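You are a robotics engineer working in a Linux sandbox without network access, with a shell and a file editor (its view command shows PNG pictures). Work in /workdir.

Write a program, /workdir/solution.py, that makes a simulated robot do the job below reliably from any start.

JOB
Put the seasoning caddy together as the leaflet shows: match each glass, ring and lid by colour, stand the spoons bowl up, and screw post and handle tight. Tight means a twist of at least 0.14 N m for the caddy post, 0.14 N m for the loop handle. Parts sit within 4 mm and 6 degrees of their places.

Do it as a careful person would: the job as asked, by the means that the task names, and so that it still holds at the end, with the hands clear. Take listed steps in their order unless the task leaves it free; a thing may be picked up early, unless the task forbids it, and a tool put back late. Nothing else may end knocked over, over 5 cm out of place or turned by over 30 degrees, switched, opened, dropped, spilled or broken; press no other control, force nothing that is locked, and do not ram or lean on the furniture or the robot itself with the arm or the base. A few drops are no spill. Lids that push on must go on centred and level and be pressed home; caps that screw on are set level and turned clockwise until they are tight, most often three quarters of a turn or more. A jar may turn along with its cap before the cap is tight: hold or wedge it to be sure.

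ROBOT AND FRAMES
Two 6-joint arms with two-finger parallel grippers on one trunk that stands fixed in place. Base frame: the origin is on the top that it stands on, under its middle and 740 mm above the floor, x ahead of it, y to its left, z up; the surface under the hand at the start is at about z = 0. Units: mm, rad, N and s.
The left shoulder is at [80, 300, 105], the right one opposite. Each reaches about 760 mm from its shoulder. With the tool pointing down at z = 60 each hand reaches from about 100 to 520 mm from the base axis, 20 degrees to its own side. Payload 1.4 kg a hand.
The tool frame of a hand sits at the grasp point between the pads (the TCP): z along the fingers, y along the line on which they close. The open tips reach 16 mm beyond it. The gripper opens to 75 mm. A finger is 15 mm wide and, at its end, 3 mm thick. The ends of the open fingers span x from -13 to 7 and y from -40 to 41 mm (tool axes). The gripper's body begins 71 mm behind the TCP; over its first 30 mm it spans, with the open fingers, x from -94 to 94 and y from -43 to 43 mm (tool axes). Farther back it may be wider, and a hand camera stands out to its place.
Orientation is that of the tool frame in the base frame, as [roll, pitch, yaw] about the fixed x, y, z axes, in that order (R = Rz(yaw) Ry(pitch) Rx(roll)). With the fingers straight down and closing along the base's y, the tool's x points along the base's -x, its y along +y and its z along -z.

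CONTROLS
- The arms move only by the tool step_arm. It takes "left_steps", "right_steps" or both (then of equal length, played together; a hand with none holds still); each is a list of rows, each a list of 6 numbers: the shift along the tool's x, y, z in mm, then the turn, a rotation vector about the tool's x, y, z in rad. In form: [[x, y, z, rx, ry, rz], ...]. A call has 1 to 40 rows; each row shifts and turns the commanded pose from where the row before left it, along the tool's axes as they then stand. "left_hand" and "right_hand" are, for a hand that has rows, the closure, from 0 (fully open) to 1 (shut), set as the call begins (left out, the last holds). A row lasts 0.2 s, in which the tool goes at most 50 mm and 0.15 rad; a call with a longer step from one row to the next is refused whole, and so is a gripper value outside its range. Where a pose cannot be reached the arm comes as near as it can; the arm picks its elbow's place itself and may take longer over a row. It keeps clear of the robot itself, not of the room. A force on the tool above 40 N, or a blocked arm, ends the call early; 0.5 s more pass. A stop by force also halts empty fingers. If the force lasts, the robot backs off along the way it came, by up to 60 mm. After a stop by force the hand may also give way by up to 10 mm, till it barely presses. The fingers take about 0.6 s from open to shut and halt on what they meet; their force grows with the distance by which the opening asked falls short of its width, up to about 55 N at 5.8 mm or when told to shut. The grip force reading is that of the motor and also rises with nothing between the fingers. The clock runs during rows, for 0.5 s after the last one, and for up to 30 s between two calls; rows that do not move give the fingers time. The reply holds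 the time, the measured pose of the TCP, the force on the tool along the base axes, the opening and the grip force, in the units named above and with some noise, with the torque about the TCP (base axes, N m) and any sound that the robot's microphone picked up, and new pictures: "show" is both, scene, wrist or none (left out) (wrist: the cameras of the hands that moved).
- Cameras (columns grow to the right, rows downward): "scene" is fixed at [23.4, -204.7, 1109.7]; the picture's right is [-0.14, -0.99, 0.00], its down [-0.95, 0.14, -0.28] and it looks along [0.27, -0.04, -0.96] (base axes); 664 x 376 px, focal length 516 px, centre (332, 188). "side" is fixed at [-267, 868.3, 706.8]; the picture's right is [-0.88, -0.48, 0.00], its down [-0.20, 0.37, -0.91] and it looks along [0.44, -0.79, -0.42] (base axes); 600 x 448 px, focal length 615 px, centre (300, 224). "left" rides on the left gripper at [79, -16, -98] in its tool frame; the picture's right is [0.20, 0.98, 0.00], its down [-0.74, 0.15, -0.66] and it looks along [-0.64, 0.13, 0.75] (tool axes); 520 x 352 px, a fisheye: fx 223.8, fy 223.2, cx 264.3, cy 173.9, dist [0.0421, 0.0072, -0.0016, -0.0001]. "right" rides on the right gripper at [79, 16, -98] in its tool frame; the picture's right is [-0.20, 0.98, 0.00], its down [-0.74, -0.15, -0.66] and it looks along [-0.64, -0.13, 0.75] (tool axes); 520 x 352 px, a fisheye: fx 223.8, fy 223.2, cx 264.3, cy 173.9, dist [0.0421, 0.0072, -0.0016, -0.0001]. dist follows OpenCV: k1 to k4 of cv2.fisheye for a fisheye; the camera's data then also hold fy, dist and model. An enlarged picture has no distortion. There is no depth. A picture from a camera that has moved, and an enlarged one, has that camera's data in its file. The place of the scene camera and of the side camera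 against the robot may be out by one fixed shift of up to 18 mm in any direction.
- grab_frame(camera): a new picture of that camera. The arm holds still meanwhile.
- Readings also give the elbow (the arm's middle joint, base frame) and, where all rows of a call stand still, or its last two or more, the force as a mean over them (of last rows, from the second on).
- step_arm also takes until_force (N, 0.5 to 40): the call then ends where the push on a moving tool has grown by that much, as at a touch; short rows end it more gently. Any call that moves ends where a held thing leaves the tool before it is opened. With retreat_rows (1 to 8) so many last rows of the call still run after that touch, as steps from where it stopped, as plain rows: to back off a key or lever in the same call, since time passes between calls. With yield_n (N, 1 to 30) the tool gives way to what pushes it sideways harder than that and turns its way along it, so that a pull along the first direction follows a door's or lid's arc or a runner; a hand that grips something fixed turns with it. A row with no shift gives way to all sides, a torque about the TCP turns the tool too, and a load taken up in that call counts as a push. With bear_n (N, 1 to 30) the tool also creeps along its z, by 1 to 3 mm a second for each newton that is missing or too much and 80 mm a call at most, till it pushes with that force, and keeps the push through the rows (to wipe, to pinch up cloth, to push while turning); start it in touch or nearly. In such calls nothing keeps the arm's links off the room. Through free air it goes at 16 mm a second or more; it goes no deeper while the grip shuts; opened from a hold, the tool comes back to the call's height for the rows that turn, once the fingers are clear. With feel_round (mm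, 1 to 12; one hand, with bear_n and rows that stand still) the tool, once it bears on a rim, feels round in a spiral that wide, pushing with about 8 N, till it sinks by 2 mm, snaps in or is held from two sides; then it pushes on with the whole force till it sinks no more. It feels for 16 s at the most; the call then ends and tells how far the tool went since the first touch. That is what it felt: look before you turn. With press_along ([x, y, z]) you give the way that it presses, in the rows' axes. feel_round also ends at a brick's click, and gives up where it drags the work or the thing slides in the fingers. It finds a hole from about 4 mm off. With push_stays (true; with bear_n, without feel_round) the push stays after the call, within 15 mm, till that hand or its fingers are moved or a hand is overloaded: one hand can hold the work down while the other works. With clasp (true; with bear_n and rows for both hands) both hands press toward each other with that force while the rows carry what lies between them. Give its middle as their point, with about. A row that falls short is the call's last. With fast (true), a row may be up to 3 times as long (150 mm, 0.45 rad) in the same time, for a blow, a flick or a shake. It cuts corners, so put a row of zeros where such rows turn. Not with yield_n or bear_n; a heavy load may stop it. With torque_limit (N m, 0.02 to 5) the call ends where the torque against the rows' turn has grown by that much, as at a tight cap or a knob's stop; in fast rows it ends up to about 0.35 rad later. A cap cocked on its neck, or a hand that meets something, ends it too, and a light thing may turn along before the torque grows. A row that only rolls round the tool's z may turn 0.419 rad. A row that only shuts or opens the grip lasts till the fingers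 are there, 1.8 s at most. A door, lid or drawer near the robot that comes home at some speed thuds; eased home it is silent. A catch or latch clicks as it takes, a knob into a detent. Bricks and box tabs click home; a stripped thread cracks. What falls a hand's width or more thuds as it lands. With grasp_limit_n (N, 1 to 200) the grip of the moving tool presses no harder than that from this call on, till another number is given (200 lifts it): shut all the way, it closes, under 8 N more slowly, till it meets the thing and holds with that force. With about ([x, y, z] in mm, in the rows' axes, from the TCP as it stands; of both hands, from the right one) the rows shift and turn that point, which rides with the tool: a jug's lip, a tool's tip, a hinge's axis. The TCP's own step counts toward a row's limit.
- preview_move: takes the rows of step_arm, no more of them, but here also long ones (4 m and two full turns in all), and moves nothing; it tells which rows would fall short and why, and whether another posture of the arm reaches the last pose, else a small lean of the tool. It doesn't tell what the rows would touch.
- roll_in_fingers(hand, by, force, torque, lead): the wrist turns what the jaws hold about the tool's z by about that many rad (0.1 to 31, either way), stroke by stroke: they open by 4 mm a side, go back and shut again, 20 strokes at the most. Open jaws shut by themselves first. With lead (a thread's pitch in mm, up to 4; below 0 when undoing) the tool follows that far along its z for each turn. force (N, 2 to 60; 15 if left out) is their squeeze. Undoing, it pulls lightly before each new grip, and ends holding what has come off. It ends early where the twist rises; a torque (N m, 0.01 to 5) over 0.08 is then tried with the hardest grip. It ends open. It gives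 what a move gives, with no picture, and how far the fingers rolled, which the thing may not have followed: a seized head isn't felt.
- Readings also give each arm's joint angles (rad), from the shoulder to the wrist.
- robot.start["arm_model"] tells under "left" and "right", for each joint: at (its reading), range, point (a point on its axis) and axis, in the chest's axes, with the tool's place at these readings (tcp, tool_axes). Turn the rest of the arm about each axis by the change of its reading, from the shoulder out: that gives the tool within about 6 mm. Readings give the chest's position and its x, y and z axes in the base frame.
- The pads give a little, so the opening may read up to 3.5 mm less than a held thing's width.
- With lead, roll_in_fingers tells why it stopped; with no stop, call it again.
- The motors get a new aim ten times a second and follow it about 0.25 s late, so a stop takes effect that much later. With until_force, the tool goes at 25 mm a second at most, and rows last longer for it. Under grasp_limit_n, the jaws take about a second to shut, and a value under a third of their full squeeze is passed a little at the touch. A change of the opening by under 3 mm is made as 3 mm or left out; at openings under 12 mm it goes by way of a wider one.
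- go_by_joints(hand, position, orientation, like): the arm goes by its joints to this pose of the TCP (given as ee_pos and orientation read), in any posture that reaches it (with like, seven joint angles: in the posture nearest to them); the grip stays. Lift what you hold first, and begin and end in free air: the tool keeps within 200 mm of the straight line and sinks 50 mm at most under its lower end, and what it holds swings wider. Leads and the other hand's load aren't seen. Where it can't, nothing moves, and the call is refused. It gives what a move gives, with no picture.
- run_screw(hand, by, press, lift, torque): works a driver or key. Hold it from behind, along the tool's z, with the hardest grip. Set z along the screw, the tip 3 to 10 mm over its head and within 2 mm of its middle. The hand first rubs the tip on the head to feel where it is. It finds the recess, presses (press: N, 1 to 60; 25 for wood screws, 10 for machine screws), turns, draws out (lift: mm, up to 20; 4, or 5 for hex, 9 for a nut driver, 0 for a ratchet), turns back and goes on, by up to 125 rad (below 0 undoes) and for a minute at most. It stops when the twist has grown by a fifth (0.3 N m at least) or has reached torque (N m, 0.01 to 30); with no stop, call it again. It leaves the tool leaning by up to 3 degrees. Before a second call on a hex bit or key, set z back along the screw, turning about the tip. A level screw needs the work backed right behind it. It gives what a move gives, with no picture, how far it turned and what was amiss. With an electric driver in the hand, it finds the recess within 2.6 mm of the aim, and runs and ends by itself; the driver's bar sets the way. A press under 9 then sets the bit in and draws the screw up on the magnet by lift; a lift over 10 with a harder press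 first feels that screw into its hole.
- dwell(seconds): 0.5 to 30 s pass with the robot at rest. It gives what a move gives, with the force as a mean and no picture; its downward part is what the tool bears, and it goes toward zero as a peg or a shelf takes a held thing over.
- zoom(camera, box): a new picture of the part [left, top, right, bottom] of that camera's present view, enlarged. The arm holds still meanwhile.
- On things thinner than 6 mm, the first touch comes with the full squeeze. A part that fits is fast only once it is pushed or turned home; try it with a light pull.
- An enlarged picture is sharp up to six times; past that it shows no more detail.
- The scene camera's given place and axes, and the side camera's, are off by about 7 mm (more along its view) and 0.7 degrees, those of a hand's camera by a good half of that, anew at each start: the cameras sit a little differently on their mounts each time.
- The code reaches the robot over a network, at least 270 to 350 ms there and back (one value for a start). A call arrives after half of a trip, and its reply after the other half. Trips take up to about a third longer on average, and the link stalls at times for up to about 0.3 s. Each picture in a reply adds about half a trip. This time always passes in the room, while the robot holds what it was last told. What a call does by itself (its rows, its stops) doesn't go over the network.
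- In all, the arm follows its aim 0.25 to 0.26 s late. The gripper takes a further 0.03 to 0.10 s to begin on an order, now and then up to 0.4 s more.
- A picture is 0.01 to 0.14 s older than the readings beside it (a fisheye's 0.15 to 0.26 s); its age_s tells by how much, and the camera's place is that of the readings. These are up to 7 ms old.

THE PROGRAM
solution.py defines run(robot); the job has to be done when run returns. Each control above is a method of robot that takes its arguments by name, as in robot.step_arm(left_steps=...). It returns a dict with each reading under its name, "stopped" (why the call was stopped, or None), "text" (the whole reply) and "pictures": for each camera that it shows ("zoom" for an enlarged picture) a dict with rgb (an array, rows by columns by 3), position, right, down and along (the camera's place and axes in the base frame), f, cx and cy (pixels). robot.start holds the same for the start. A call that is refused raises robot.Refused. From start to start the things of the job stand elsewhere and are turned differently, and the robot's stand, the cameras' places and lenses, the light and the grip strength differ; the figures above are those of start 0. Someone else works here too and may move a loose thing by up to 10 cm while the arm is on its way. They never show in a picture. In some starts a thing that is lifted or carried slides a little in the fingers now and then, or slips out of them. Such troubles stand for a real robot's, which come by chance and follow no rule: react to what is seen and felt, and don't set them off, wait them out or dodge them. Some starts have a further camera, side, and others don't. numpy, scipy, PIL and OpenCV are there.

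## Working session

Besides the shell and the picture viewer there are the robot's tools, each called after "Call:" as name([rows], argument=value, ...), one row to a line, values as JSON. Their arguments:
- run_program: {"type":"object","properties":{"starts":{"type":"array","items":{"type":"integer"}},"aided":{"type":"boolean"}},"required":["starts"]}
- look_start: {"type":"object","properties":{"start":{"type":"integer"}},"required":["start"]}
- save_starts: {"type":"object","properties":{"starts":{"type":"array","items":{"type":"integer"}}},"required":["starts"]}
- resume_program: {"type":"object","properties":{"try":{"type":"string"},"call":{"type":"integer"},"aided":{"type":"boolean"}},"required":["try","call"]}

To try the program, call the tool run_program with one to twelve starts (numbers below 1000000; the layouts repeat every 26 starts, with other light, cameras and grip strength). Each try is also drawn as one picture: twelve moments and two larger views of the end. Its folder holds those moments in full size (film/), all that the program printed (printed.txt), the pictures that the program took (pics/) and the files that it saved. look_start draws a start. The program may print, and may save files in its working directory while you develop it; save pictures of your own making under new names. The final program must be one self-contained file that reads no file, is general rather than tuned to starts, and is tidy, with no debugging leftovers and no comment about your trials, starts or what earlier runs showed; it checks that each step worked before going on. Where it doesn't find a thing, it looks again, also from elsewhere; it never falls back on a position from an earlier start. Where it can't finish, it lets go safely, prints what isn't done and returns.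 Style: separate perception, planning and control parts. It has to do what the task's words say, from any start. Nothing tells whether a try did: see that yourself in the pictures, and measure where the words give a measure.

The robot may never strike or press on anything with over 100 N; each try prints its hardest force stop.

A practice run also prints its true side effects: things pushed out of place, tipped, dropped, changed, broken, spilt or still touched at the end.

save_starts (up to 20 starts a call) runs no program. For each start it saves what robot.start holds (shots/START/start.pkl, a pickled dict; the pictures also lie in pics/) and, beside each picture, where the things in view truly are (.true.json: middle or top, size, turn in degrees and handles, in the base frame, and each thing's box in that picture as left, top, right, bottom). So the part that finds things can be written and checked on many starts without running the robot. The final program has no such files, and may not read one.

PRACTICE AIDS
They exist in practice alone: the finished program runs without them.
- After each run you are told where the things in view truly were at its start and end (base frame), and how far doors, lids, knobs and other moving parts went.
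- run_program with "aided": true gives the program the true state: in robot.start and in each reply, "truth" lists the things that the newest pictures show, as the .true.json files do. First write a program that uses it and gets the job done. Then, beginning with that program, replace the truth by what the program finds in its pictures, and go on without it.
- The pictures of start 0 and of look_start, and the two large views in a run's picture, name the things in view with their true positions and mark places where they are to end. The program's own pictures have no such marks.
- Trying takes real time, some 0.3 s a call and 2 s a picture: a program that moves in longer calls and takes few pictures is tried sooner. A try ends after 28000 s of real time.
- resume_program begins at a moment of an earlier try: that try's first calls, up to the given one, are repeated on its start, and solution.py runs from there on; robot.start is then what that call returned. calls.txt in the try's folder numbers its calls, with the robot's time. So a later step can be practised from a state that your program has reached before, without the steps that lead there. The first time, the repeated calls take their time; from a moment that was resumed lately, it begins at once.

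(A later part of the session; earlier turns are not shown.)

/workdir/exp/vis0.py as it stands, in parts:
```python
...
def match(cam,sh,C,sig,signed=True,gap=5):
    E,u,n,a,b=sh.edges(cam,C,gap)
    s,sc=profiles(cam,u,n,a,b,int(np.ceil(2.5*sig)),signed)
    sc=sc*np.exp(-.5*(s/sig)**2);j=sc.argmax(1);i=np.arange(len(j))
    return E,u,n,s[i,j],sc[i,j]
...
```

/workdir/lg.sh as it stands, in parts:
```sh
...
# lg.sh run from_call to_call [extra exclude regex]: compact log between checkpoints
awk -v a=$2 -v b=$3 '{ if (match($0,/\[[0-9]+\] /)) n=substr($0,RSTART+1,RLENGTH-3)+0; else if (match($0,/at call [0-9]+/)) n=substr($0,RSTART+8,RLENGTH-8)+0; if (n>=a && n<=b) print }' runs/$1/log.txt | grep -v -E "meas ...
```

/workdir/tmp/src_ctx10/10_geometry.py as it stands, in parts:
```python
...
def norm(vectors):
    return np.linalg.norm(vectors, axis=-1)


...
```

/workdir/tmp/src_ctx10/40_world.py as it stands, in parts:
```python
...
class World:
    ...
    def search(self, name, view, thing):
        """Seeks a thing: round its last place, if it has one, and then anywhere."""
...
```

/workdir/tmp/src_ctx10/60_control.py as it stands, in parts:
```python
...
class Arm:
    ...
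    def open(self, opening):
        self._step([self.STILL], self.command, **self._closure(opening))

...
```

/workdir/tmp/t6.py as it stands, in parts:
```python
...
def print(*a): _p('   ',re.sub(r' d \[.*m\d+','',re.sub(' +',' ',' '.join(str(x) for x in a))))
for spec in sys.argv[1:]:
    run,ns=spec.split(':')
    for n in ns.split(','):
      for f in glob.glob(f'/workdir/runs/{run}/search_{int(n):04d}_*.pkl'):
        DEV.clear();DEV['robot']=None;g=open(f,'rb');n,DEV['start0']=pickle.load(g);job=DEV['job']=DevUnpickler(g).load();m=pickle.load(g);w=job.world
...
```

View /workdir/tmp/m.png

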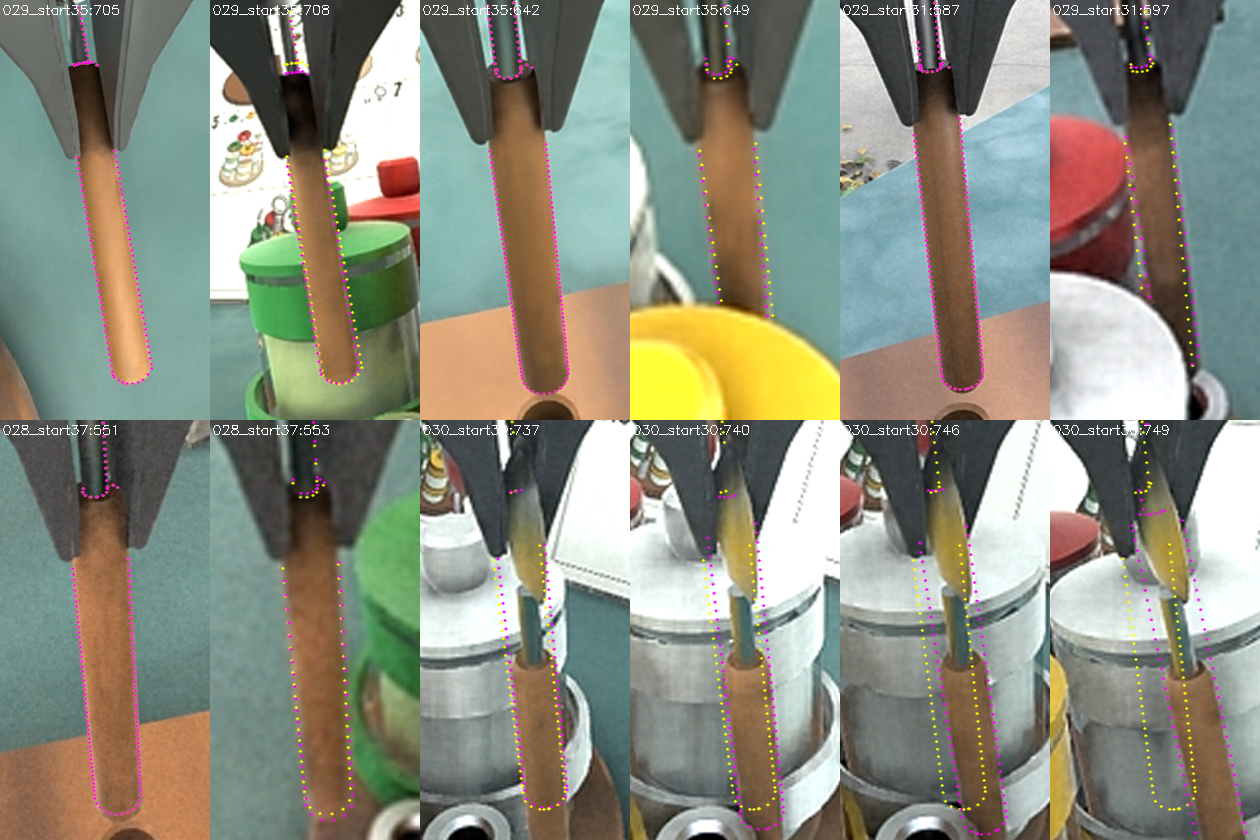

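```bash
cd /workdir && cat > sp.sh <<'E'
#!/bin/bash
# sp.sh run from_call to_call: spoon lines of a log
awk -v a=$2 -v b=$3 '{ if (match($0,/\[[0-9]+\] /)) n=substr($0,RSTART+1,RLENGTH-3)+0; else if (match($0,/at call [0-9]+/)) n=substr($0,RSTART+8,RLENGTH-8)+0; if (n>=a && n<=b) print }' runs/$1/log.txt | grep -v -E "measure (left|right|scene) (foot|.* lid|spoon rack|ring frame|stand|leaflet): (ok|hid)|the force on the tool changed|^offset|^width|^grip error|SOUND" | sed -E 's/ +/ /g; s/\[ /[/g; s/ \]/]/g; s/measure //; s/ok q/q/; s/ c \[.* a \[[^]]*\]//; s/q ([0-9.]+ ){5,}/q … /' | cut -c1-${W:-150} | uniq -c | sed -E 's/^ +1 //'
E
chmod +x sp.sh; ./sp.sh 030_start30 550 800
```

```text
 [553] right spoon 4: q 0.77 0.78 d [0.4 0.7 -0.2] [0.7 0.5 -0.2] m0 slant 1.0 T[359 -482 63] y-69 t0 err[3.8 -0.3 -0.3]
 [555] right spoon 4: q 0.72 0.76 d [0.5 0.4 -0.2] [-0.4 0.6 -1.6] m0 slant 1.6 T[359 -482 63] y-69 t0 err[3.8 -0.3 -0.5]
 [559] right spoon 4: q 0.91 d [-1.1 -1. 0.7] [1.2 0.2 -0.2] m7 slant 1.6 T[360 -481 101] y-69 t1 err[4. 1.2 0.2]
DROPPED spoon 4 at [431.73 -351.87 126.39] 23 59
== checkpoint dropped spoon 4 at call 562, clock 1366.8, real 1988
Trouble: dropped on purpose.
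 [574] search scene spoon 4: q … d [-4.5 -3.7 -7.4] [63.5 -2.3 -12.1] m39 slant 0.0 T[420 -370 58] y-21 t0 err[4.5 -2.2 -0.5]
 [577] search right spoon 4: q … d [33. -9.7 0.8] [0.4 0.1 0.4] m33 slant 0.0 T[420 -370 58] y-21 t0 err[1.7 0.4 -0.5]
 [579] right spoon 4: q 0.73 0.73 d [2.7 -1.3 -1.4] [-0.2 -0.7 0.7] m6 slant 0.0 T[420 -370 58] y-21 t0 err[5.6 -1.6 -0.5]
pick spoon 4 right [0 0 65] 8.7 341 35 7.1
 [582] right spoon 4: q 0.74 0.73 d [-0.1 0.5 -0.7] [0.1 -0.1 -2.1] m2 slant 0.0 T[420 -370 58] y-21 t0 err[6.2 -1.3 -0.5]
 [584] right spoon 4: q 0.74 0.75 d [0.1 -0.1 0.2] [0.2 -0. -6.7] m1 slant 0.1 T[420 -370 58] y-21 t0 err[6.4 -1.2 -0.5]
 [589] right spoon 4: q 0.92 d [-0.6 0.1 0.6] [0. -0.2 -0.2] m0 slant 1.2 T[419 -369 96] y-21 t1 err[6.4 -1.9 -0.6]
 [591] right spoon 4: q 0.88 d [-0.4 -0.5 0.7] [-0.1 -0.3 0.1] m1 slant 0.9 T[431 -143 135] y59 t1 err[5.5 -2.3 -0.3]
 [594] right spoon 4: q 0.86 d [-0. 0. 0.3] [-0. 0.1 0.] m0 slant 0.2 T[412 -134 117] y61 t0 err[5.9 -2.3 -0.9]
 [597] right spoon 4: q 0.86 d [0.1 0.1 0.2] [-0. 0.1 0.] m0 slant 0.2 T[410 -134 116] y60 t0 err[5.7 -1.9 -0.]
 [600] right spoon 4: q 0.89 d [0.1 0.4 0.2] [-0. 0.2 0.2] m0 slant 0.1 T[413 -134 116] y60 t0 err[5.3 -2.5 -0.4]
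 [603] right spoon 4: q 0.91 d [0.1 0.2 0.5] [-0.1 0.2 0.1] m0 slant 0.2 T[413 -134 114] y60 t0 err[6.2 -2.2 -0.6]
 [605] right spoon 4: q 0.88 d [-0.1 -0.1 0.3] [-0. -0.1 0.1] m0 slant 0.1 T[412 -133 110] y60 t0 err[6.2 -2.7 -0.1]
JOLTED spoon 4
 [607] right spoon 4: q 0.82 d [0.1 0.3 -0.6] [-0.1 0.2 0.1] m0 slant 0.7 T[411 -133 180] y60 t1 err[6. -3.4 -1.1]
 [609] right spoon 4: q 0.90 d [-0.6 -0.9 0.9] [-0.1 -0.5 0.2] m1 slant 0.4 T[429 -129 137] y60 t1 err[6. -2.5 -0.2]
 [612] right spoon 4: q 0.89 d [0.1 0.4 0.3] [-0. 0.3 0.1] m0 slant 0.0 T[414 -132 115] y60 t1 err[5.3 -2.4 -0.4]
 [614] right spoon 4: q 0.91 d [-0.1 -0.1 0.5] [0. -0.1 0.] m0 slant 0.1 T[413 -131 115] y60 t0 err[6.2 -3.1 -0.8]
 [617] right spoon 4: q 0.95 d [0.1 0.4 -0.] [-0. 0.2 0.1] m0 slant 0.0 T[413 -131 116] y60 t1 err[5.7 -2.8 -0.8]
 [619] right spoon 4: q 0.87 d [0.1 0.3 0.5] [-0. 0.2 0.1] m1 slant 0.2 T[414 -131 117] y60 t1 err[5.6 -2.2 0.1]
 [621] right spoon 4: q 0.90 d [0. 0.1 0.1] [-0. -0. 0.1] m0 slant 0.1 T[413 -131 111] y60 t1 err[5.5 -2.5 -0.2]
JOLTED spoon 4
 [623] right spoon 4: q 0.88 d [0.3 0.5 -0.6] [-0. 0.5 -0.] m1 slant 0.8 T[413 -131 180] y60 t1 err[5.9 -3.3 -0.4]
 [625] right spoon 4: q 0.82 d [-0.5 -0.7 0.8] [-0. -0.4 0.1] m1 slant 0.5 T[427 -136 139] y60 t1 err[6.5 -3. 0.1]
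 [627] right spoon 4: q 0.94 d [-0. 0. 0.5] [-0. 0.1 0.] m0 slant 0.1 T[411 -138 116] y60 t1 err[5.8 -1.9 -0.9]
 [630] right spoon 4: q 0.81 d [-0.1 -0.3 0.3] [0.1 -0.3 -0.] m0 slant 0.4 T[412 -136 118] y60 t1 err[5.5 -1.8 -0.9]
 [632] right spoon 4: q 0.88 d [-0.1 -0.3 0.1] [0. -0.3 -0.] m0 slant 0.3 T[412 -136 114] y60 t1 err[5.1 -2.4 -0.4]
 [635] right spoon 4: q 0.89 d [-0.1 -0.3 0.3] [0. -0.3 0.] m0 slant 0.2 T[410 -135 119] y60 t1 err[4.9 -2.2 -0.6]
 [637] right spoon 4: q 0.86 d [-0. -0. 0.] [0. -0.1 -0.] m0 slant 1.0 T[411 -133 100] y60 t0 err[5.6 -2.2 -0.3]
 [641] right spoon 4: q 0.71 0.76 d [0.9 1.8 0.2] [-0.4 1.9 -2.3] m1 slant 1.0 T[412 -133 78] y61 t0 err[5.1 -1.5 -0.9]
== checkpoint 12 spoon 3 at call 641, clock 1529.3, real 2250
pick spoon 3 right [0 0 65] 8.7 291 30 7.9
 [644] right spoon 3: q 0.75 0.73 d [0.3 0.2 -0.] [0.6 0.5 -1.9] m0 slant 0.8 T[303 -503 63] y-69 t0 err[3.4 -1.9 -0.3]
 [647] right spoon 3: q 0.73 0.74 d [1.1 0.9 0.2] [-0.3 0.8 0.7] m1 slant 0.9 T[303 -503 63] y-69 t0 err[3.8 -2.1 -0.3]
 [652] right spoon 3: q 0.85 d [-0.3 0.6 2.] [0. -0.5 1.9] m4 slant 0.6 T[304 -502 102] y-68 t1 err[2.9 -1.3 1.]
 [654] TEXT heard: thud
DROPPED spoon 3 at [382.57 -463.14 294.44] 20 85
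== checkpoint dropped spoon 3 at call 655, clock 1565.6, real 2292
Trouble: dropped on purpose.
 [666] search scene spoon 3: q … d [-12.2 1.2 -1.3] [-0.1 2.2 0.2] m4 slant 90.4 T[293 -423 4] y-97 t90 err[3.4 0.5 1.6]
 [669] search right spoon 3: q … d [-0.2 0.1 0.2] [-0. -0. 0.5] m0 slant 90.3 T[293 -423 4] y-97 t90 err[1.6 -1. 0.]
 [671] right spoon 3: q 0.81 d [-0. -3.1 1.4] [0.7 -0.5 0.3] m2 slant 91.0 T[293 -423 4] y-97 t90 err[1.7 -3.4 0.3]
pick spoon 1 right [0 0 65] 8.7 291 30 7.8
 [674] right spoon 1: q 0.76 0.75 d [-0.1 -0.6 0.1] [0.7 0.4 -0.2] m0 slant 0.9 T[192 -546 63] y-69 t0 err[2.8 -2.2 -0.]
 [676] right spoon 1: q 0.84 d [0.2 -0.1 0.2] [-0.2 -0.2 -1.] m1 slant 0.7 T[192 -546 63] y-69 t0 err[2.8 -2.3 0.1]
 [680] right spoon 1: q 0.84 d [-0.3 -0.2 2.] [0.3 -0.2 0.7] m4 slant 0.3 T[193 -546 103] y-69 t0 err[2.6 -1.6 1.4]
DROPPED spoon 1 at [196.17 -547.8 193.25] 4 90
== checkpoint dropped spoon 1 at call 683, clock 1629.9, real 2363
Trouble: dropped on purpose.
 [694] scene spoon 3: q 0.96 d [1.6 2.5 -0.6] [-0.3 0.5 0.8] m3 slant 90.9 T[293 -423 4] y-97 t90 err[2.5 -3.2 0.2]
 [694] search scene spoon 1: q … d [-0.7 -2.5 -1.4] [0.6 1.2 1.] m0 slant 1.7 T[193 -546 63] y-68 t0 err[1.7 -3.4 0.1]
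 [697] search right spoon 1: q … d [-1.2 5.2 0.6] [0.4 -2.3 3.] m2 slant 2.2 T[193 -546 63] y-68 t0 err[2.3 0.8 0.1]
 [699] right spoon 1: q 0.73 0.76 d [-0. -0.7 2.] [-0.5 1.3 -0.8] m1 slant 1.1 T[193 -546 63] y-68 t0 err[1.2 1.8 0.4]
pick spoon 1 right [0 0 65] 8.7 326 30 10.5
 [702] right spoon 1: q 0.79 d [1.6 -0.8 0.5] [-0.4 1.1 -0.5] m2 slant 0.2 T[193 -546 63] y-68 t0 err[1.3 1.8 0.3]
 [704] right spoon 1: q 0.71 0.66 d [0.8 -1. -0.1] [-0.2 0.3 -0.8] m1 slant 0.2 T[193 -546 63] y-68 t0 err[1.5 1.4 0.3]
 [709] right spoon 1: q 0.92 d [-0.3 -0.5 1.1] [0.6 -0.3 1.2] m3 slant 0.8 T[193 -546 104] y-53 t1 err[0.4 0.6 0.5]
 [712] right spoon 1: q 0.97 d [0. 0.3 0.3] [-0.1 -0. 0.3] m1 slant 0.3 T[357 -41 133] y0 t1 err[5.7 -3.6 0.8]
 [715] right spoon 1: q 0.95 d [0.5 0.3 0.2] [0. 0.3 0.3] m1 slant 0.1 T[356 -63 117] y0 t0 err[4.5 -2.6 0.5]
 [717] right spoon 1: q 0.96 d [0.2 0.1 -0.1] [0. 0.1 0.3] m0 slant 0.3 T[355 -62 99] y0 t0 err[5.3 -3.2 -0.1]
 [721] right spoon 1: q 0.85 d [-0.9 0.9 0.5] [-0.4 -0.7 -19.6] m5 slant 0.9 T[354 -62 78] y1 t0 err[6.3 -2.6 -0.6]
== checkpoint 13 spoon 3 at call 721, clock 1706.7, real 2477
pick spoon 2 right [0 0 65] 8.7 291 30 7.6
 [724] right spoon 2: q 0.76 0.75 d [-0.2 0.1 -0.1] [0.9 1.2 -2.] m0 slant 1.7 T[248 -524 63] y-69 t0 err[3.3 -1.4 -0.2]
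 [726] right spoon 2: q 0.83 d [0.6 -0.4 0.1] [-0. 0.2 1.3] m2 slant 1.9 T[248 -524 63] y-69 t0 err[3.5 -1.7 -0.2]
 [730] right spoon 2: q 0.89 d [-0.4 0.6 2.4] [0.3 -0.7 1.3] m5 slant 0.4 T[249 -524 102] y-68 t1 err[3.6 -0.7 1.2]
DROPPED spoon 2 at [287.55 -489.59 124.29] 7 54
== checkpoint dropped spoon 2 at call 733, clock 1736.5, real 2517
Trouble: dropped on purpose.
 [737] right spoon 2: q 0.59 0.54 d [0.1 -0.4 0.7] [-0.3 0.6 -0.1] m8 slant 0.4 T[342 -215 101] y49 t7 err[6.3 -1.8 33.5]
 [740] right spoon 2: q 0.61 0.62 d [-3.8 -4.5 0.4] [-0.4 -2.4 0.2] m1 slant 1.9 T[350 -195 84] y50 t7 err[4. -3.1 33.3]
 [743] right spoon 2: q 0.62 0.61 d [-1.3 -2.2 0.1] [0.1 -1.5 -0.1] m6 slant 2.5 T[349 -195 83] y50 t8 err[3.4 -3.4 33.7]
 [746] right spoon 2: q 0.61 0.63 d [-1.2 -3.1 1.2] [0.7 -3.2 -0.4] m1 slant 4.2 T[349 -195 81] y51 t8 err[1.9 -3.9 34.9]
 [749] right ring frame: NO q 0.29 d [-0.1 0.5 -0.6] [0.2 0.2 -0.5] m10 slant 0.3 T[348 -125 42] y-99 t0 err[5.8 -3.4 -0.2]
 [749] right spoon 2: NO q 0.16 0.48 d [-7.3 -13.5 -2.9] [2.2 -11.2 -1.2] m7 slant 1.2 T[348 -192 83] y55 t7 err[3.6 -0.3 34.9]
 [751] right spoon 2: q 0.53 0.55 d [-8.4 -7.9 -3.5] [-1.3 -7.2 0.7] m3 slant 3.0 T[351 -191 74] y51 t2 err[8.9 0.6 34.3]
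JOLTED spoon 2
 [753] right spoon 2: q 0.48 0.54 d [-10.4 -9.6 -10.] [-1.9 -8.5 1.1] m9 slant 6.0 T[352 -190 147] y51 t3 err[7.5 -3.4 21.4]
 [755] right spoon 2: q 0.59 0.56 d [-0.7 -1.3 0.1] [0.2 -0.3 -0.1] m3 slant 1.1 T[340 -206 100] y50 t6 err[5.4 -3.5 21.5]
 [758] right ring frame: NO q 0.41 d [-0.4 0.2 0.2] [0.1 0.6 -1.3] m41 slant 0.3 T[348 -125 42] y-99 t0 err[6.9 -3.4 -0.2]
 [758] right spoon 2: q 0.59 0.61 d [-2.9 -5.8 -0.2] [1.4 -3.2 -0.8] m2 slant 3.3 T[349 -190 94] y50 t3 err[6.6 -2.7 22.5]
 [761] right ring frame: NO q 0.35 d [-0.3 0.5 0.1] [0.3 0.6 -1.] m33 slant 0.3 T[347 -125 42] y-99 t0 err[7.9 -3.4 -0.2]
 [761] right spoon 2: q 0.57 0.58 d [-2.3 -3.7 -2.2] [0.8 -0.9 -0.4] m1 slant 1.9 T[348 -192 94] y50 t3 err[5.3 -4.4 22.6]
 [764] right ring frame: NO q 0.24 d [-0.2 0.4 -0.5] [0.2 0.4 -0.4] m12 slant 0.3 T[347 -125 42] y-99 t0 err[7.8 -3.4 -0.2]
 [764] right spoon 2: q 0.18 0.52 d [-2.6 -8.5 -1.6] [2.9 -3.7 -1.2] m7 slant 5.0 T[348 -190 93] y53 t5 err[1.5 -6.6 19.9]
 [767] right ring frame: NO q 0.26 d [0.3 0.6 -0.9] [0.3 0.1 -0.2] m9 slant 0.3 T[347 -125 42] y-100 t0 err[7.9 -3.4 -0.2]
 [767] right spoon 2: NO q 0.19 0.40 d [-5.9 -18.2 4.1] [4.1 -14.2 2.5] m33 slant 0.6 T[347 -188 93] y59 t6 err[1.8 -1.1 19.9]
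 [769] right ring frame: NO q 0.24 d [0.3 0.6 -0.7] [0.3 0.1 -0.3] m9 slant 0.3 T[347 -125 42] y-100 t0 err[8. -3.2 -0.2]
 [769] right spoon 2: q 0.10 0.58 d [-4.8 -13.2 5.6] [4.4 -8.8 -3.4] m17 slant 8.4 T[350 -187 85] y56 t7 err[4.4 -2.9 22.4]
JOLTED spoon 2
 [771] right spoon 2: q 0.16 0.60 d [-4.5 9.9 -3.8] [-6.7 -0.7 1.9] m35 slant 9.3 T[332 -175 148] y56 t8 err[14.9 -2. 20.2]
 [773] right ring frame: NO q 0.31 d [0.2 0.2 -0.8] [0.3 0. -0.3] m8 slant 0.3 T[347 -125 42] y-100 t0 err[8. -3.2 -0.2]
 [773] right spoon 2: q 0.57 0.77 d [-4.7 -0.1 -20.1] [-0.8 -0.3 7.] m19 slant 6.5 T[315 -197 112] y57 t6 err[8.8 -2.5 -0.2]
 [776] right spoon 2: q 0.88 d [-2.3 -3.9 0.3] [0.4 -2.5 0.5] m14 slant 2.1 T[331 -191 118] y49 t2 err[10.4 -0.9 -0.2]
 [779] right spoon 2: q 0.83 d [0.1 0.3 0.1] [-0. 0.3 0.4] m0 slant 0.4 T[336 -192 114] y47 t1 err[10.9 -1.2 -0.5]
 [781] right spoon 2: q 0.83 d [0. 0. 0.] [0.1 0.3 0.1] m0 slant 0.3 T[335 -194 117] y47 t1 err[10.7 -0.4 0.1]
 [783] right spoon 2: q 0.87 d [0.8 2.2 0.4] [-0.3 1.4 -0.2] m11 slant 4.4 T[342 -191 112] y47 t2 err[14.4 0.5 -0.5]
JOLTED spoon 2
 [785] right spoon 2: q 0.89 d [-7.2 -7.5 1.3] [-0.8 -7.6 0.] m5 slant 3.4 T[343 -193 177] y48 t3 err[12.8 0.2 -0.1]
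 [787] right spoon 2: q 0.90 d [-0.4 -0.7 0.1] [0. 0.1 0.] m1 slant 0.9 T[335 -208 127] y47 t1 err[13.2 -0.4 0.1]
 [790] right spoon 2: q 0.89 d [0. -0.6 0.1] [0.2 0.3 -0.1] m3 slant 0.2 T[339 -188 112] y47 t0 err[13.2 -0.2 0.5]
 [792] right spoon 2: q 0.84 d [0.3 0.5 0.4] [0. 1.1 -0.2] m1 slant 3.9 T[347 -186 112] y48 t2 err[14.5 -1. 0.2]
JOLTED spoon 2
 [794] right spoon 2: q 0.80 d [-3.5 -3.9 0.1] [-0.3 -3.3 -0.] m3 slant 2.1 T[349 -188 189] y48 t3 err[13. -0.1 1.3]
 [796] right spoon 2: q 0.86 d [-0.2 -0.4 -0.] [0. 0.2 0.] m1 slant 0.5 T[327 -216 128] y47 t2 err[12.4 -1.6 1.1]
 [799] right spoon 2: q 0.88 d [-0.1 -0.8 0.1] [0.2 0.2 -0.1] m4 slant 0.9 T[332 -196 113] y48 t1 err[13.3 -1.6 0.1]
```

```bash
cd /workdir && cat > tmp/t20.py <<'E'
import re,glob,numpy as np,math
np.set_printoptions(precision=1,suppress=True)
rows=[]
for run in sorted(glob.glob('runs/02[7-9]*')+glob.glob('runs/03*')):
    tr={int(l.split()[0]):l for l in open(run+'/trace.txt')}
    feeds=[n for n,l in tr.items() if "'until_force': 5}" in l]
    L=open(run+'/log.txt').read().split('\n');ev={};n=0
    for l in L:
        m=re.search(r'\[(\d+)\] ',l)
        if m: n=int(m.group(1))
        e=ev.setdefault(n,{})
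        m=re.search(r'measure \w+ (spoon \d|ring frame).* T\[([^]]*)\] y(-?\d+) t(\d+)',l)
        if m: e['spoon' if 'spoon' in m.group(1) else 'frame']=(np.array(m.group(2).split(),float),int(m.group(3)),int(m.group(4)))
        m=re.match(r'offset \[([^]]*)\] slant ([\d.]+)',l)
        if m: e['off']=np.array(m.group(1).split(),float)
        if 'JOLTED' in l: e['jolt']=True
    for f in feeds:
        a,b=ev.get(f-1,{}),ev.get(f+1,{})
        if 'spoon' not in a or 'frame' not in a or 'off' not in b or 'spoon' not in b: continue
        c,y,_=a['frame'];tubes=[c[:2]+64*np.array([math.cos(t),math.sin(t)]) for t in np.radians(y+np.arange(4)*90)]
        t=min(tubes,key=lambda t:np.linalg.norm(t-a['spoon'][0][:2]));h=math.radians(a['spoon'][1]);R=np.array([[math.cos(h),math.sin(h)],[-math.sin(h),math.cos(h)]])
        if a['spoon'][2]>2: continue
        print(run[5:],f,'JOLT' if b.get('jolt') else 'in  ','true',R@(a['spoon'][0][:2]-t),R@(b['spoon'][0][:2]-t),'t',a['spoon'][2],b['spoon'][2],'est',R@a['off'][:2],R@b['off'][:2],'z %.0f %.0f'%(a['off'][2],b['off'][2]))
E
python3 tmp/t20.py
```

```text
027_start11 100 in   true [-9.   0.8] [-9.   0.8] t 1 1 est [-6.9  1.1] [-8.5  1.2] z 42 35
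027_start11 117 in   true [-2.3 -1.6] [-2.8 -0.8] t 0 0 est [-5.2 -0.6] [-2.6 -0.9] z 40 35
027_start11 135 in   true [-11.5  -0.7] [-11.5  -0.7] t 1 1 est [-4.5 -1.2] [-10.4  -0.3] z 36 35
027_start11 152 in   true [0.2 0.1] [-0.7 -0.3] t 0 1 est [-5.2  0.8] [-0.  -0.2] z 41 16
027_start11 191 in   true [ 1.6 -1.4] [ 0.3 -1. ] t 1 0 est [ 5.8 -1. ] [ 1.8 -0.7] z 38 19
027_start4 70 in   true [-2.9  0.8] [-1.5  1.2] t 0 1 est [-5.1  1.1] [-0.1  0.7] z 37 22
027_start4 112 in   true [5.5 0.5] [ 9.  -0.1] t 1 1 est [2.9 0.1] [ 9.1 -0.5] z 39 33
027_start4 129 in   true [0.4 2.4] [2.6 1.8] t 1 3 est [2.9 1.8] [0.3 1.6] z 39 33
027_start4 146 in   true [12.6 -0.7] [14.7  0.1] t 2 8 est [ 4.6 -0.2] [11.7 -1.1] z 39 35
027_start4 162 in   true [-0.8  1.1] [2.7 0.1] t 1 2 est [2.8 0.2] [0.9 0.5] z 41 22
027_start4 202 in   true [-6.   2.8] [-2.  2.] t 0 1 est [-8.3  1.9] [-0.9  1.1] z 38 24
028_start26 536 in   true [-0.9  2.9] [0.1 1.2] t 1 1 est [0.7 1.7] [1.9 0.3] z 41 23
028_start26 561 in   true [-3.1  2.2] [-2.2  1.6] t 2 2 est [0.3 0.8] [0.6 0.6] z 41 22
028_start26 583 in   true [-5.2  1.4] [-2.   0.9] t 2 2 est [-0.3 -0. ] [ 2.1 -0.5] z 39 21
028_start26 607 in   true [-2.9  2.8] [-1.4  1.5] t 1 2 est [-0.4  0.9] [ 1.1 -0.1] z 40 21
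028_start29 593 in   true [-1.3  1.1] [-0.   0.6] t 1 1 est [-0.6  0.4] [ 0.6 -0. ] z 44 17
028_start29 622 JOLT true [-2.9  1.5] [-2.1  0.9] t 2 3 est [-0.8  0.4] [-0.2  0.2] z 43 33
028_start29 634 in   true [2.1 1.5] [1.5 0.7] t 1 1 est [-0.3  1. ] [1.5 0.4] z 42 16
028_start29 674 in   true [1.6 2.1] [0.8 1.5] t 1 1 est [-1.2  1.7] [1.7 0.7] z 39 19
028_start29 694 in   true [-2.5  0.4] [-2.2  1.4] t 2 2 est [-0.4 -0.4] [0.2 0.1] z 38 23
028_start37 516 in   true [-1.7 -0.1] [-1.1  0.7] t 1 2 est [-0.2 -0.5] [1.1 0.2] z 40 17
028_start37 537 in   true [-2.3 -1.6] [-2.6 -0.7] t 1 3 est [-0.5 -1. ] [-1.5 -0.7] z 35 18
028_start37 565 JOLT true [-0.4  0.9] [0.6 1. ] t 1 1 est [-0.3  2. ] [0.3 1.3] z 40 33
028_start37 581 JOLT true [-4.3 -0.4] [-3.3 -0.3] t 1 1 est [-1.3  0.7] [-3.8  0.5] z 38 34
028_start37 593 in   true [ 2.7 -0.9] [ 0.7 -0.1] t 1 1 est [-0.3 -0.2] [0.7 0.4] z 39 19
028_start37 612 JOLT true [-1.1 -1.2] [-1.9 -0. ] t 1 1 est [-1.  -0.1] [-1.8  1.1] z 40 34
028_start37 629 JOLT true [-4.8  1.4] [-4.8  1.4] t 1 1 est [-1.5  1.4] [-4.6  2.8] z 39 34
028_start37 645 in   true [ 1.  -0.5] [ 0.  -0.4] t 1 1 est [-0.8  1.6] [0.5 0.5] z 40 20
028_start38 539 in   true [ 1.9 -0. ] [1.3 0.8] t 1 1 est [ 0.4 -0.3] [-0.7 -0.2] z 37 17
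028_start38 566 JOLT true [-0.7  1.8] [0.7 2.1] t 2 1 est [-0.1  0.5] [1.4 1.3] z 38 33
028_start38 574 JOLT true [3.2 0.5] [ 1.3 -0.7] t 1 1 est [1.  0.2] [ 2.  -0.7] z 38 33
028_start38 586 in   true [-3.4  1.2] [-0.9 -0.4] t 1 1 est [-0.9  0.5] [-0.1 -1.3] z 36 19
028_start38 606 in   true [0.4 0.4] [1.  1.2] t 0 0 est [0.3 0. ] [0.9 1.5] z 37 14
028_start38 632 in   true [0.3 0.4] [ 0.9 -0.3] t 0 1 est [ 0.3 -0.3] [ 1.1 -0.2] z 37 20
029_start27 713 in   true [1.4 1.6] [1.4 1.6] t 1 0 est [-0.7  1.2] [-0.7  1.1] z 38 19
029_start27 739 in   true [-0.3  0.9] [-0.3  0.9] t 0 0 est [0.2 0.6] [-0.1  0.4] z 40 18
029_start27 762 in   true [-1.3  0.1] [-0.6  0.8] t 0 0 est [ 0.  -0.7] [0.2 0.3] z 38 19
029_start31 601 JOLT true [2.5 0.4] [2.7 1.4] t 1 1 est [ 1.2 -0.8] [1.3 0.6] z 38 34
029_start31 617 JOLT true [ 6.8 -3.5] [ 6.2 -1.3] t 1 1 est [ 2.6 -4.3] [ 5.9 -2.5] z 42 34
029_start31 632 in   true [0.5 0.8] [ 0.3 -0.2] t 1 1 est [ 2.6 -0.7] [-0.2 -1.1] z 39 20
029_start31 679 in   true [-2.2  0.8] [-1.3  0.5] t 1 1 est [-0.2 -0.1] [ 0.5 -0.2] z 37 18
029_start31 705 in   true [0.4 0.1] [ 0.8 -0.8] t 0 0 est [-0.2  0.2] [ 8.2 -1.7] z 39 14
029_start31 763 JOLT true [ 1.1 -5. ] [ 1. -4.] t 2 2 est [ 0.5 -0.2] [ 1.3 -0.8] z 38 35
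029_start31 772 in   true [-0.9  1.8] [1.  2.1] t 2 2 est [-0.5  0.7] [1.3 4.1] z 38 24
029_start32 644 in   true [1.7 0.5] [0.7 0.4] t 1 1 est [0.2 0.7] [-0.9  0.6] z 37 15
029_start32 705 in   true [-0.6  1.3] [0.1 0.5] t 1 1 est [0.6 0.5] [1.3 0.2] z 38 23
029_start35 661 in   true [-0.3  0.3] [-0.3  0.3] t 1 1 est [-0.1  0. ] [ 2.8 -0.1] z 37 18
029_start35 712 in   true [-1.9  0.9] [-0.7  1.6] t 1 1 est [-0.2  0. ] [0.6 0.1] z 35 19
030_start28 614 in   true [-0.8  0.5] [-0.8  0.5] t 1 1 est [ 0.9 -0.2] [-0.2 -0.9] z 39 15
030_start28 701 in   true [-4.4  1.2] [-0.9  0.2] t 1 0 est [-1.   0.5] [-0.7 -0.1] z 37 20
030_start28 756 in   true [ 1.1 -0.7] [-0.9  0.4] t 1 1 est [1.2 0.1] [-1.1  0.4] z 38 22
030_start30 604 JOLT true [-0.5 -1.8] [-0.1 -0.5] t 0 0 est [-0.4 -2.3] [-0.2 -1. ] z 36 33
030_start30 620 JOLT true [ 2.6 -1.2] [ 2.1 -0.3] t 1 1 est [-0.1 -1.3] [ 2.1 -0.4] z 40 34
030_start30 636 in   true [-2.8  0.3] [-0.6  0.4] t 1 0 est [-0.3  0.1] [ 0.1 -0.5] z 41 23
030_start30 716 in   true [ 1.3 -0.6] [0.3 0.4] t 0 0 est [ 0.5 -0.9] [ 0.3 -0.2] z 40 22
030_start30 782 JOLT true [-5.  -3.4] [ 2.  -6.5] t 1 2 est [ 0.3 -0.7] [12.1 -6.4] z 40 34
030_start30 791 JOLT true [ 2.1 -2.3] [ 9.1 -6.7] t 0 2 est [ 0.6 -0.3] [16.6 -7.4] z 35 35
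030_start30 800 JOLT true [-8.5 -2.4] [-3.1 -7. ] t 1 1 est [ 0.9 -0.5] [ 8.2 -7.1] z 36 36
030_start30 809 JOLT true [-3.6 -3.4] [ 2.6 -7.3] t 2 3 est [-0.7 -0.9] [12.5 -8.6] z 37 36
030_start30 825 JOLT true [ 2.  -3.7] [ 6.7 -7.6] t 0 1 est [ 3.4 -1.4] [12.8 -8.3] z 35 36
030_start30 842 JOLT true [-4.3 -2.6] [-0.4 -7.1] t 1 2 est [ 0.5 -0.9] [ 8.5 -8.5] z 38 36
030_start30 856 JOLT true [ 4.2 -1.8] [ 9.5 -7.8] t 1 3 est [0.3 0.2] [16.3 -9.3] z 37 34
030_start30 865 JOLT true [-6.4 -1.7] [-2.6 -7.7] t 1 4 est [-0.4 -0. ] [ 1.2 -9. ] z 36 36
030_start30 881 JOLT true [-0.7 -3.6] [-0.9 -5.8] t 1 1 est [ 0.5 -1.2] [ 2.8 -4.4] z 37 36
030_start30 898 JOLT true [ 1.5 -3.8] [ 2.2 -5.7] t 0 1 est [-1.2 -1. ] [ 3.6 -4.5] z 36 36
030_start33 483 in   true [1.7 2.9] [2.7 0.9] t 1 2 est [0.6 3.1] [2.  0.8] z 35 19
030_start33 503 in   true [-1.6  0.1] [-1.6  1.1] t 1 1 est [ 0.2 -0.9] [0.1 0.1] z 39 17
030_start33 538 JOLT true [2.7 0.9] [1.7 0.9] t 0 0 est [0.2 0.6] [2.8 0.6] z 41 35
030_start33 552 in   true [-3.4 -0. ] [-1.3  0.9] t 1 1 est [ 0.1 -0.4] [-0.8  0.5] z 39 18
030_start33 572 in   true [-0.8  0.8] [-1.7  1.2] t 1 1 est [ 0.5 -0.2] [ 0.3 -0.1] z 38 19
030_start36 700 in   true [ 2.3 -0.4] [ 0.9 -0. ] t 1 1 est [ 0.8 -0.6] [-0.2 -0.3] z 40 17
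030_start36 745 in   true [0.1 0.5] [0.1 0.5] t 1 1 est [-0.  -0.9] [ 0.3 -0.8] z 38 20
```

```bash
cd /workdir && ./sp.sh 030_start36 515 790 | cut -c1-140 | head -90
```

```text
 [517] right spoon 4: q 0.66 0.71 d [2. 1.3 -0.2] [-0.4 0.9 -4.4] m1 slant 1.0 T[428 -389 63] y-79 t0 err[8.7 13.5 -0.3]
 [519] right spoon 4: q 0.75 0.71 d [-0.8 0.5 -0.1] [0.3 -0.2 1.7] m2 slant 0.7 T[428 -389 63] y-79 t0 err[8.4 13.7 -0.4]
 [523] right spoon 4: q 0.92 d [0.4 -2.5 -0.1] [0.3 1.3 0.2] m2 slant 2.2 T[427 -389 101] y-79 t1 err[8.9 15.1 -0.5]
DROPPED spoon 4 at [430.89 -374.2 142.44] 1 96
== checkpoint dropped spoon 4 at call 526, clock 1279.0, real 1884
Trouble: dropped on purpose.
 [536] search scene spoon 4: q … d [-3.5 1.4 -2.] [0.7 -0.8 24.3] m5 slant 0.0 T[428 -389 63] y-55 t0 err[195.7 207.1 -5.5]
 [539] search right spoon 4: NO q … d [35.8 8.4 -6.3] [0.4 -13.1 0.] m23 slant 0.0 T[428 -389 63] y-55 t0 err[195.7 207.1 -5.5]
 [539] right spoon 4: NO q 0.09 0.07 d [0.7 0.6 0.4] [0. -0. 2.2] m0 slant 0.0 T[428 -389 63] y-55 t0 err[195.7 207.1 -5.5]
 [540] search right spoon 4: NO q … d [7.7 0.7 1.2] [-0.2 -6.8 0.] m1 slant 0.0 T[428 -389 63] y-55 t0 err[195.7 207.1 -5.5]
 [546] search scene spoon 4: q … d [-2.7 -4.1 -2.2] [1.3 -0.4 25.] m5 slant 0.0 T[428 -389 63] y-55 t0 err[257.6 409.2 -5.5]
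Trouble: the spoon 4 is not seen where it should be.
 [551] search scene spoon 4: q … d [-2.6 -4. -2.3] [1.3 -0.5 24.9] m5 slant 0.0 T[428 -389 63] y-55 t0 err[246.8 532.9 -5.5]
 [554] search left spoon 4: NO q … d [-0.1 -4.8 -0.5] [0.3 -20.8 -0.2] m27 slant 0.0 T[428 -389 63] y-55 t0 err[246.8 532.9 -5.5]
 [554] left spoon 4: NO q 0.08 0.09 d [6.4 10.1 -1.] [0. -0.1 9.4] m4 slant 0.0 T[428 -389 63] y-55 t0 err[246.8 532.9 -5.5]
 [555] search left spoon 4: NO q … d [-1.4 -0.3 -0.7] [0. 0. 0.1] m0 slant 0.0 T[428 -389 63] y-55 t0 err[246.8 532.9 -5.5]
 [561] search scene spoon 4: q … d [-1.6 -3.3 -2.1] [0.7 -0.7 24.2] m4 slant 0.0 T[428 -389 63] y-55 t0 err[233.9 672.8 -5.5]
 [563] search left spoon 4: NO q … d [-0.3 18.9 5.] [-0.3 3.8 -0.1] m15 slant 0.0 T[428 -389 63] y-55 t0 err[233.9 672.8 -5.5]
 [563] left spoon 4: NO q 0.01 0.02 d [3.5 20. 0.3] [-0.1 -0.1 1.9] m8 slant 0.0 T[428 -389 63] y-55 t0 err[233.9 672.8 -5.5]
 [564] search left spoon 4: NO q … d [-0.8 6.1 2.9] [-0.5 5.9 0.] m6 slant 0.0 T[428 -389 63] y-55 t0 err[233.9 672.8 -5.5]
 [566] search left spoon 4: NO q … d [-0.4 -2.4 6.7] [-0.4 11.7 0.1] m7 slant 0.0 T[428 -389 63] y-55 t0 err[233.9 672.8 -5.5]
 [566] left spoon 4: NO q 0.07 0.08 d [-12.3 -6.5 -11.] [1.3 -0.4 2.5] m8 slant 0.0 T[428 -389 63] y-55 t0 err[233.9 672.8 -5.5]
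 [567] search left spoon 4: NO q … d [-0.5 0.6 5.8] [-0.3 0.7 -0.] m1 slant 0.0 T[428 -389 63] y-55 t0 err[233.9 672.8 -5.5]
Trouble: the spoon 4 is not seen where it should be.
 [575] search scene spoon 4: q … d [-2.8 -3.7 -2.4] [1.4 -0.6 25.] m5 slant 0.0 T[428 -389 63] y-55 t0 err[237.9 628.1 -5.5]
 [577] search left spoon 4: NO q … d [-0.9 7.2 -7.9] [0.2 -6. -0.2] m3 slant 0.0 T[428 -389 63] y-55 t0 err[237.9 628.1 -5.5]
 [577] left spoon 4: NO q 0.02 0.03 d [1.4 2.3 0.5] [0. 0.1 2.5] m0 slant 0.0 T[428 -389 63] y-55 t0 err[237.9 628.1 -5.5]
 [578] search left spoon 4: NO q 0.05 0.00 d [-4.6 20.8 0.] [-0. 0.1 0.] m13 slant 0.0 T[428 -389 63] y-55 t0 err[237.9 628.1 -5.5]
 [580] search left spoon 4: NO q … d [0.1 -9.7 -3.] [0.5 10.7 0.2] m3 slant 0.0 T[428 -389 63] y-55 t0 err[237.9 628.1 -5.5]
 [580] left spoon 4: NO q 0.14 0.16 d [1.9 -20.7 3.5] [-0.4 0.1 -1.5] m8 slant 0.0 T[428 -389 63] y-55 t0 err[237.9 628.1 -5.5]
 [581] search left spoon 4: NO q … d [-1. -14.5 -9.] [0.3 10.5 0.1] m5 slant 0.0 T[428 -389 63] y-55 t0 err[237.9 628.1 -5.5]
 [587] search scene spoon 4: q … d [-3.2 -3.1 -0.5] [-0.1 -0. 7.6] m2 slant 0.0 T[428 -389 63] y-55 t0 err[241.5 590.2 -5.5]
 [589] search left spoon 4: NO q … d [-0.4 -30.8 2.4] [0.5 23.1 0.1] m13 slant 0.0 T[428 -389 63] y-55 t0 err[241.5 590.2 -5.5]
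 [589] left spoon 4: NO q 0.06 0.09 d [-11.1 -33.2 3.] [-0.2 0.4 -1.5] m20 slant 0.0 T[428 -389 63] y-55 t0 err[241.5 590.2 -5.5]
 [590] search left spoon 4: NO q … d [0.5 1.9 -3.9] [0.1 0.8 0.] m1 slant 0.0 T[428 -389 63] y-55 t0 err[241.5 590.2 -5.5]
Trouble: the spoon 4 is not seen where it should be.
 [599] search scene spoon 4: q … d [-2.9 2.2 1.1] [-0.1 0. 1.7] m1 slant 0.0 T[428 -389 63] y-55 t0 err[230.9 705.7 -5.5]
 [601] search left spoon 4: NO q … d [-1.1 -0.2 1.5] [0.9 -11.5 -0.1] m7 slant 0.0 T[428 -389 63] y-55 t0 err[230.9 705.7 -5.5]
 [601] left spoon 4: NO q 0.01 0.02 d [-12.8 4.6 -16.3] [1.9 -0.3 4.2] m12 slant 0.0 T[428 -389 63] y-55 t0 err[230.9 705.7 -5.5]
 [602] search left spoon 4: NO q … d [-0.1 -0.1 2.4] [-0.4 0.7 -0.] m0 slant 0.0 T[428 -389 63] y-55 t0 err[230.9 705.7 -5.5]
 [604] search left spoon 4: NO q … d [-1. 2.5 4.7] [-0.2 6.4 0.1] m4 slant 0.0 T[428 -389 63] y-55 t0 err[230.9 705.7 -5.5]
 [604] left spoon 4: NO q 0.02 0.03 d [-9.9 -15.7 -12.8] [1.5 -0.2 -2.2] m10 slant 0.0 T[428 -389 63] y-55 t0 err[230.9 705.7 -5.5]
 [605] search left spoon 4: NO q … d [-5.2 22.1 6.3] [-0.3 3.4 -0.] m21 slant 0.0 T[428 -389 63] y-55 t0 err[230.9 705.7 -5.5]
 [611] search scene spoon 4: q … d [-2.2 -3. -2.6] [1. -0.9 24.4] m5 slant 0.0 T[428 -389 63] y-55 t0 err[239.9 607.2 -5.5]
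 [613] search left spoon 4: NO q … d [-1. 4.7 -12.9] [-0.2 1.8 0.1] m7 slant 0.0 T[428 -389 63] y-55 t0 err[239.9 607.2 -5.5]
 [613] left spoon 4: NO q 0.04 0.04 d [0. -5.5 2.1] [-0.2 0.1 1.9] m2 slant 0.0 T[428 -389 63] y-55 t0 err[239.9 607.2 -5.5]
 [614] search left spoon 4: NO q 0.03 0.03 0.00 d [-15.8 -17.5 0.4] [-0.1 -0.1 -3.7] m16 slant 0.0 T[428 -389 63] y-55 t0 err[239.9 607.2 -5
Trouble: the spoon 4 is not seen where it should be.
 [623] search scene spoon 4: q … d [-1.2 -3.1 -2.3] [0.5 -0.6 24.3] m4 slant 0.0 T[428 -389 63] y-55 t0 err[250.7 485.2 -5.5]
 [625] search left spoon 4: NO q … d [-0.2 -0.6 -2.8] [-0.9 -7.1 0.1] m4 slant 0.0 T[428 -389 63] y-55 t0 err[250.7 485.2 -5.5]
 [625] left spoon 4: NO q 0.07 0.06 d [6.4 3.5 6.8] [-0.7 0. 1.9] m5 slant 0.0 T[428 -389 63] y-55 t0 err[250.7 485.2 -5.5]
 [626] search left spoon 4: NO q … d [6.6 16. -19.5] [-1.9 -8.1 1.5] m5 slant 0.0 T[428 -389 63] y-55 t0 err[250.7 485.2 -5.5]
 [632] search scene spoon 4: NO q … d [-1.8 -3.5 -2.4] [0.8 -0.4 24.5] m5 slant 0.0 T[428 -389 63] y-55 t0 err[250.7 485.1 -5.5]
 [638] search scene spoon 4: q … d [-3.3 0.6 -1.6] [0.3 -0.5 24.5] m4 slant 0.0 T[428 -389 63] y-55 t0 err[211.6 208.4 -5.5]
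 [640] search right spoon 4: NO q … d [-5. 1.1 4.9] [-0.2 -0.9 0.3] m2 slant 0.0 T[428 -389 63] y-55 t0 err[211.6 208.4 -5.5]
 [640] right spoon 4: NO q 0.09 0.08 d [-3. 0.7 -0.7] [-0.2 0.1 8.4] m2 slant 0.0 T[428 -389 63] y-55 t0 err[211.6 208.4 -5.5]
 [641] search right spoon 4: NO q … d [11.2 0.1 -2.7] [0.1 -3.1 0.] m2 slant 0.0 T[428 -389 63] y-55 t0 err[211.6 208.4 -5.5]
Trouble: the spoon 4 is not seen where it should be.
 [650] search scene spoon 4: q … d [-2. -2.8 -2.5] [1.1 -1. 24.9] m5 slant 0.0 T[428 -389 63] y-55 t0 err[258.3 406.1 -5.5]
 [655] search scene spoon 4: NO q … d [-1.7 -2.5 -2.9] [1. -1.2 22.9] m4 slant 0.0 T[428 -389 63] y-55 t0 err[258.3 406. -5.5]
 [661] search scene spoon 4: q … d [-2.4 -0.9 -2.6] [0.8 -1.4 23.3] m4 slant 0.0 T[310 -411 63] y-79 t0 err[40.2 -127.3 -5.5]
 [663] search right spoon 4: NO q … d [-5. -4.7 17.5] [-1.2 6.9 0.1] m14 slant 0.0 T[310 -411 63] y-79 t0 err[40.2 -127.3 -5.5]
 [663] right spoon 4: NO q 0.06 0.06 d [-4.6 -5.6 -0.] [-0. -0. 1.5] m6 slant 0.0 T[310 -411 63] y-79 t0 err[40.2 -127.3 -5.5]
 [664] search right spoon 4: q … d [-3.1 -2.7 -1.5] [-2. -1.1 8.9] m3 slant 0.8 T[428 -389 63] y-55 t0 err[-0.8 9.4 -0.4]
 [666] right spoon 4: q 0.70 0.68 d [6.7 6.1 -0.1] [-0.8 -0.7 21.8] m8 slant 1.9 T[428 -389 63] y-55 t0 err[7.5 11.4 -0.5]
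pick spoon 4 right [0 0 65] 8.7 336 30 11.8
 [669] right spoon 4: q 0.59 0.68 d [-0.3 -2. 0.2] [0.2 0.5 -6.] m1 slant 1.7 T[428 -389 63] y-55 t0 err[6.4 10.8 -0.5]
 [671] right spoon 4: q 0.61 0.59 d [0.1 0.5 0.6] [0.6 0.1 0.5] m4 slant 1.6 T[428 -389 63] y-55 t0 err[6.7 11.9 -0.5]
 [676] right spoon 4: q 0.68 0.76 d [6.8 -5.1 -0.5] [0.7 5.3 -1.5] m1 slant 4.4 T[427 -389 101] y-41 t0 err[8.5 10.7 -0.1]
Trouble: there is no place for the spoon 4.
FAILED the spoon 4 could not be fitted
      3 Trouble: there is no place for the spoon 4.
== checkpoint 12 spoon 3 at call 683, clock 1696.0, real 2471
pick spoon 3 right [0 0 65] 8.7 283 30 8.5
 [685] TEXT heard: thud
 [686] right spoon 3: q 0.67 0.67 d [0.3 0.9 -0.3] [0.2 0.2 -1.8] m0 slant 0.5 T[369 -400 63] y-79 t0 err[8.3 9.9 -0.4]
 [688] right spoon 3: q 0.76 0.80 d [-0.1 -0.4 0.1] [0.2 -0.6 3.4] m0 slant 0.3 T[369 -400 63] y-79 t0 err[8.3 9.7 -0.4]
 [693] right spoon 3: q 0.89 d [0.2 -0.8 0.7] [0.1 0.3 -0.1] m1 slant 0.5 T[369 -400 102] y-79 t0 err[8.8 10.5 1.2]
 [696] right spoon 3: q 0.86 d [-0.1 0.1 0.4] [-0. -0.1 0.] m0 slant 0.3 T[415 10 136] y59 t1 err[-3.6 10.3 -0.8]
 [699] right ring frame: NO q 0.42 d [-0.1 0. -0.1] [0. -0. -0.1] m1 slant 0.4 T[330 24 42] y-97 t0 err[-3.5 8.5 -0.1]
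 [699] right spoon 3: q 0.90 d [0.1 0.1 0.2] [0. -0. -0.] m0 slant 0.2 T[395 18 116] y60 t1 err[-4. 9.4 0.7]
 [701] right spoon 3: hid q 0.00 d [0. 0. -0.] [-0. 0. -0.] m0 slant 0.4 T[394 17 94] y60 t1 err[-3.6 9.9 0.1]
 [704] right spoon 3: q 0.65 0.59 d [-0.6 0.5 -0.2] [-0.8 -0.3 4.7] m2 slant 1.2 T[394 17 78] y60 t0 err[-3.2 10.2 -1.1]
== checkpoint 13 spoon 2 at call 704, clock 1744.2, real 2547
pick spoon 2 right [0 0 65] 8.7 283 30 7.4
 [707] right spoon 2: q 0.67 0.71 d [0.2 -0.3 0.4] [0.3 1.8 -4.1] m0 slant 1.6 T[310 -411 63] y-79 t0 err[8.1 6.8 -0.4]
 [709] right spoon 2: q 0.83 d [0.2 0.1 -0.1] [0.1 0.3 -0.1] m0 slant 1.6 T[310 -411 63] y-79 t0 err[8.2 7. -0.4]
 [713] right spoon 2: q 0.86 d [-0.9 1.1 0.8] [0.6 -1.2 -0.3] m2 slant 1.0 T[309 -411 103] y-79 t1 err[9. 9.2 1.1]
DROPPED spoon 2 at [316.65 -401.55 183.85] 4 80
== checkpoint dropped spoon 2 at call 716, clock 1774.2, real 2578
```

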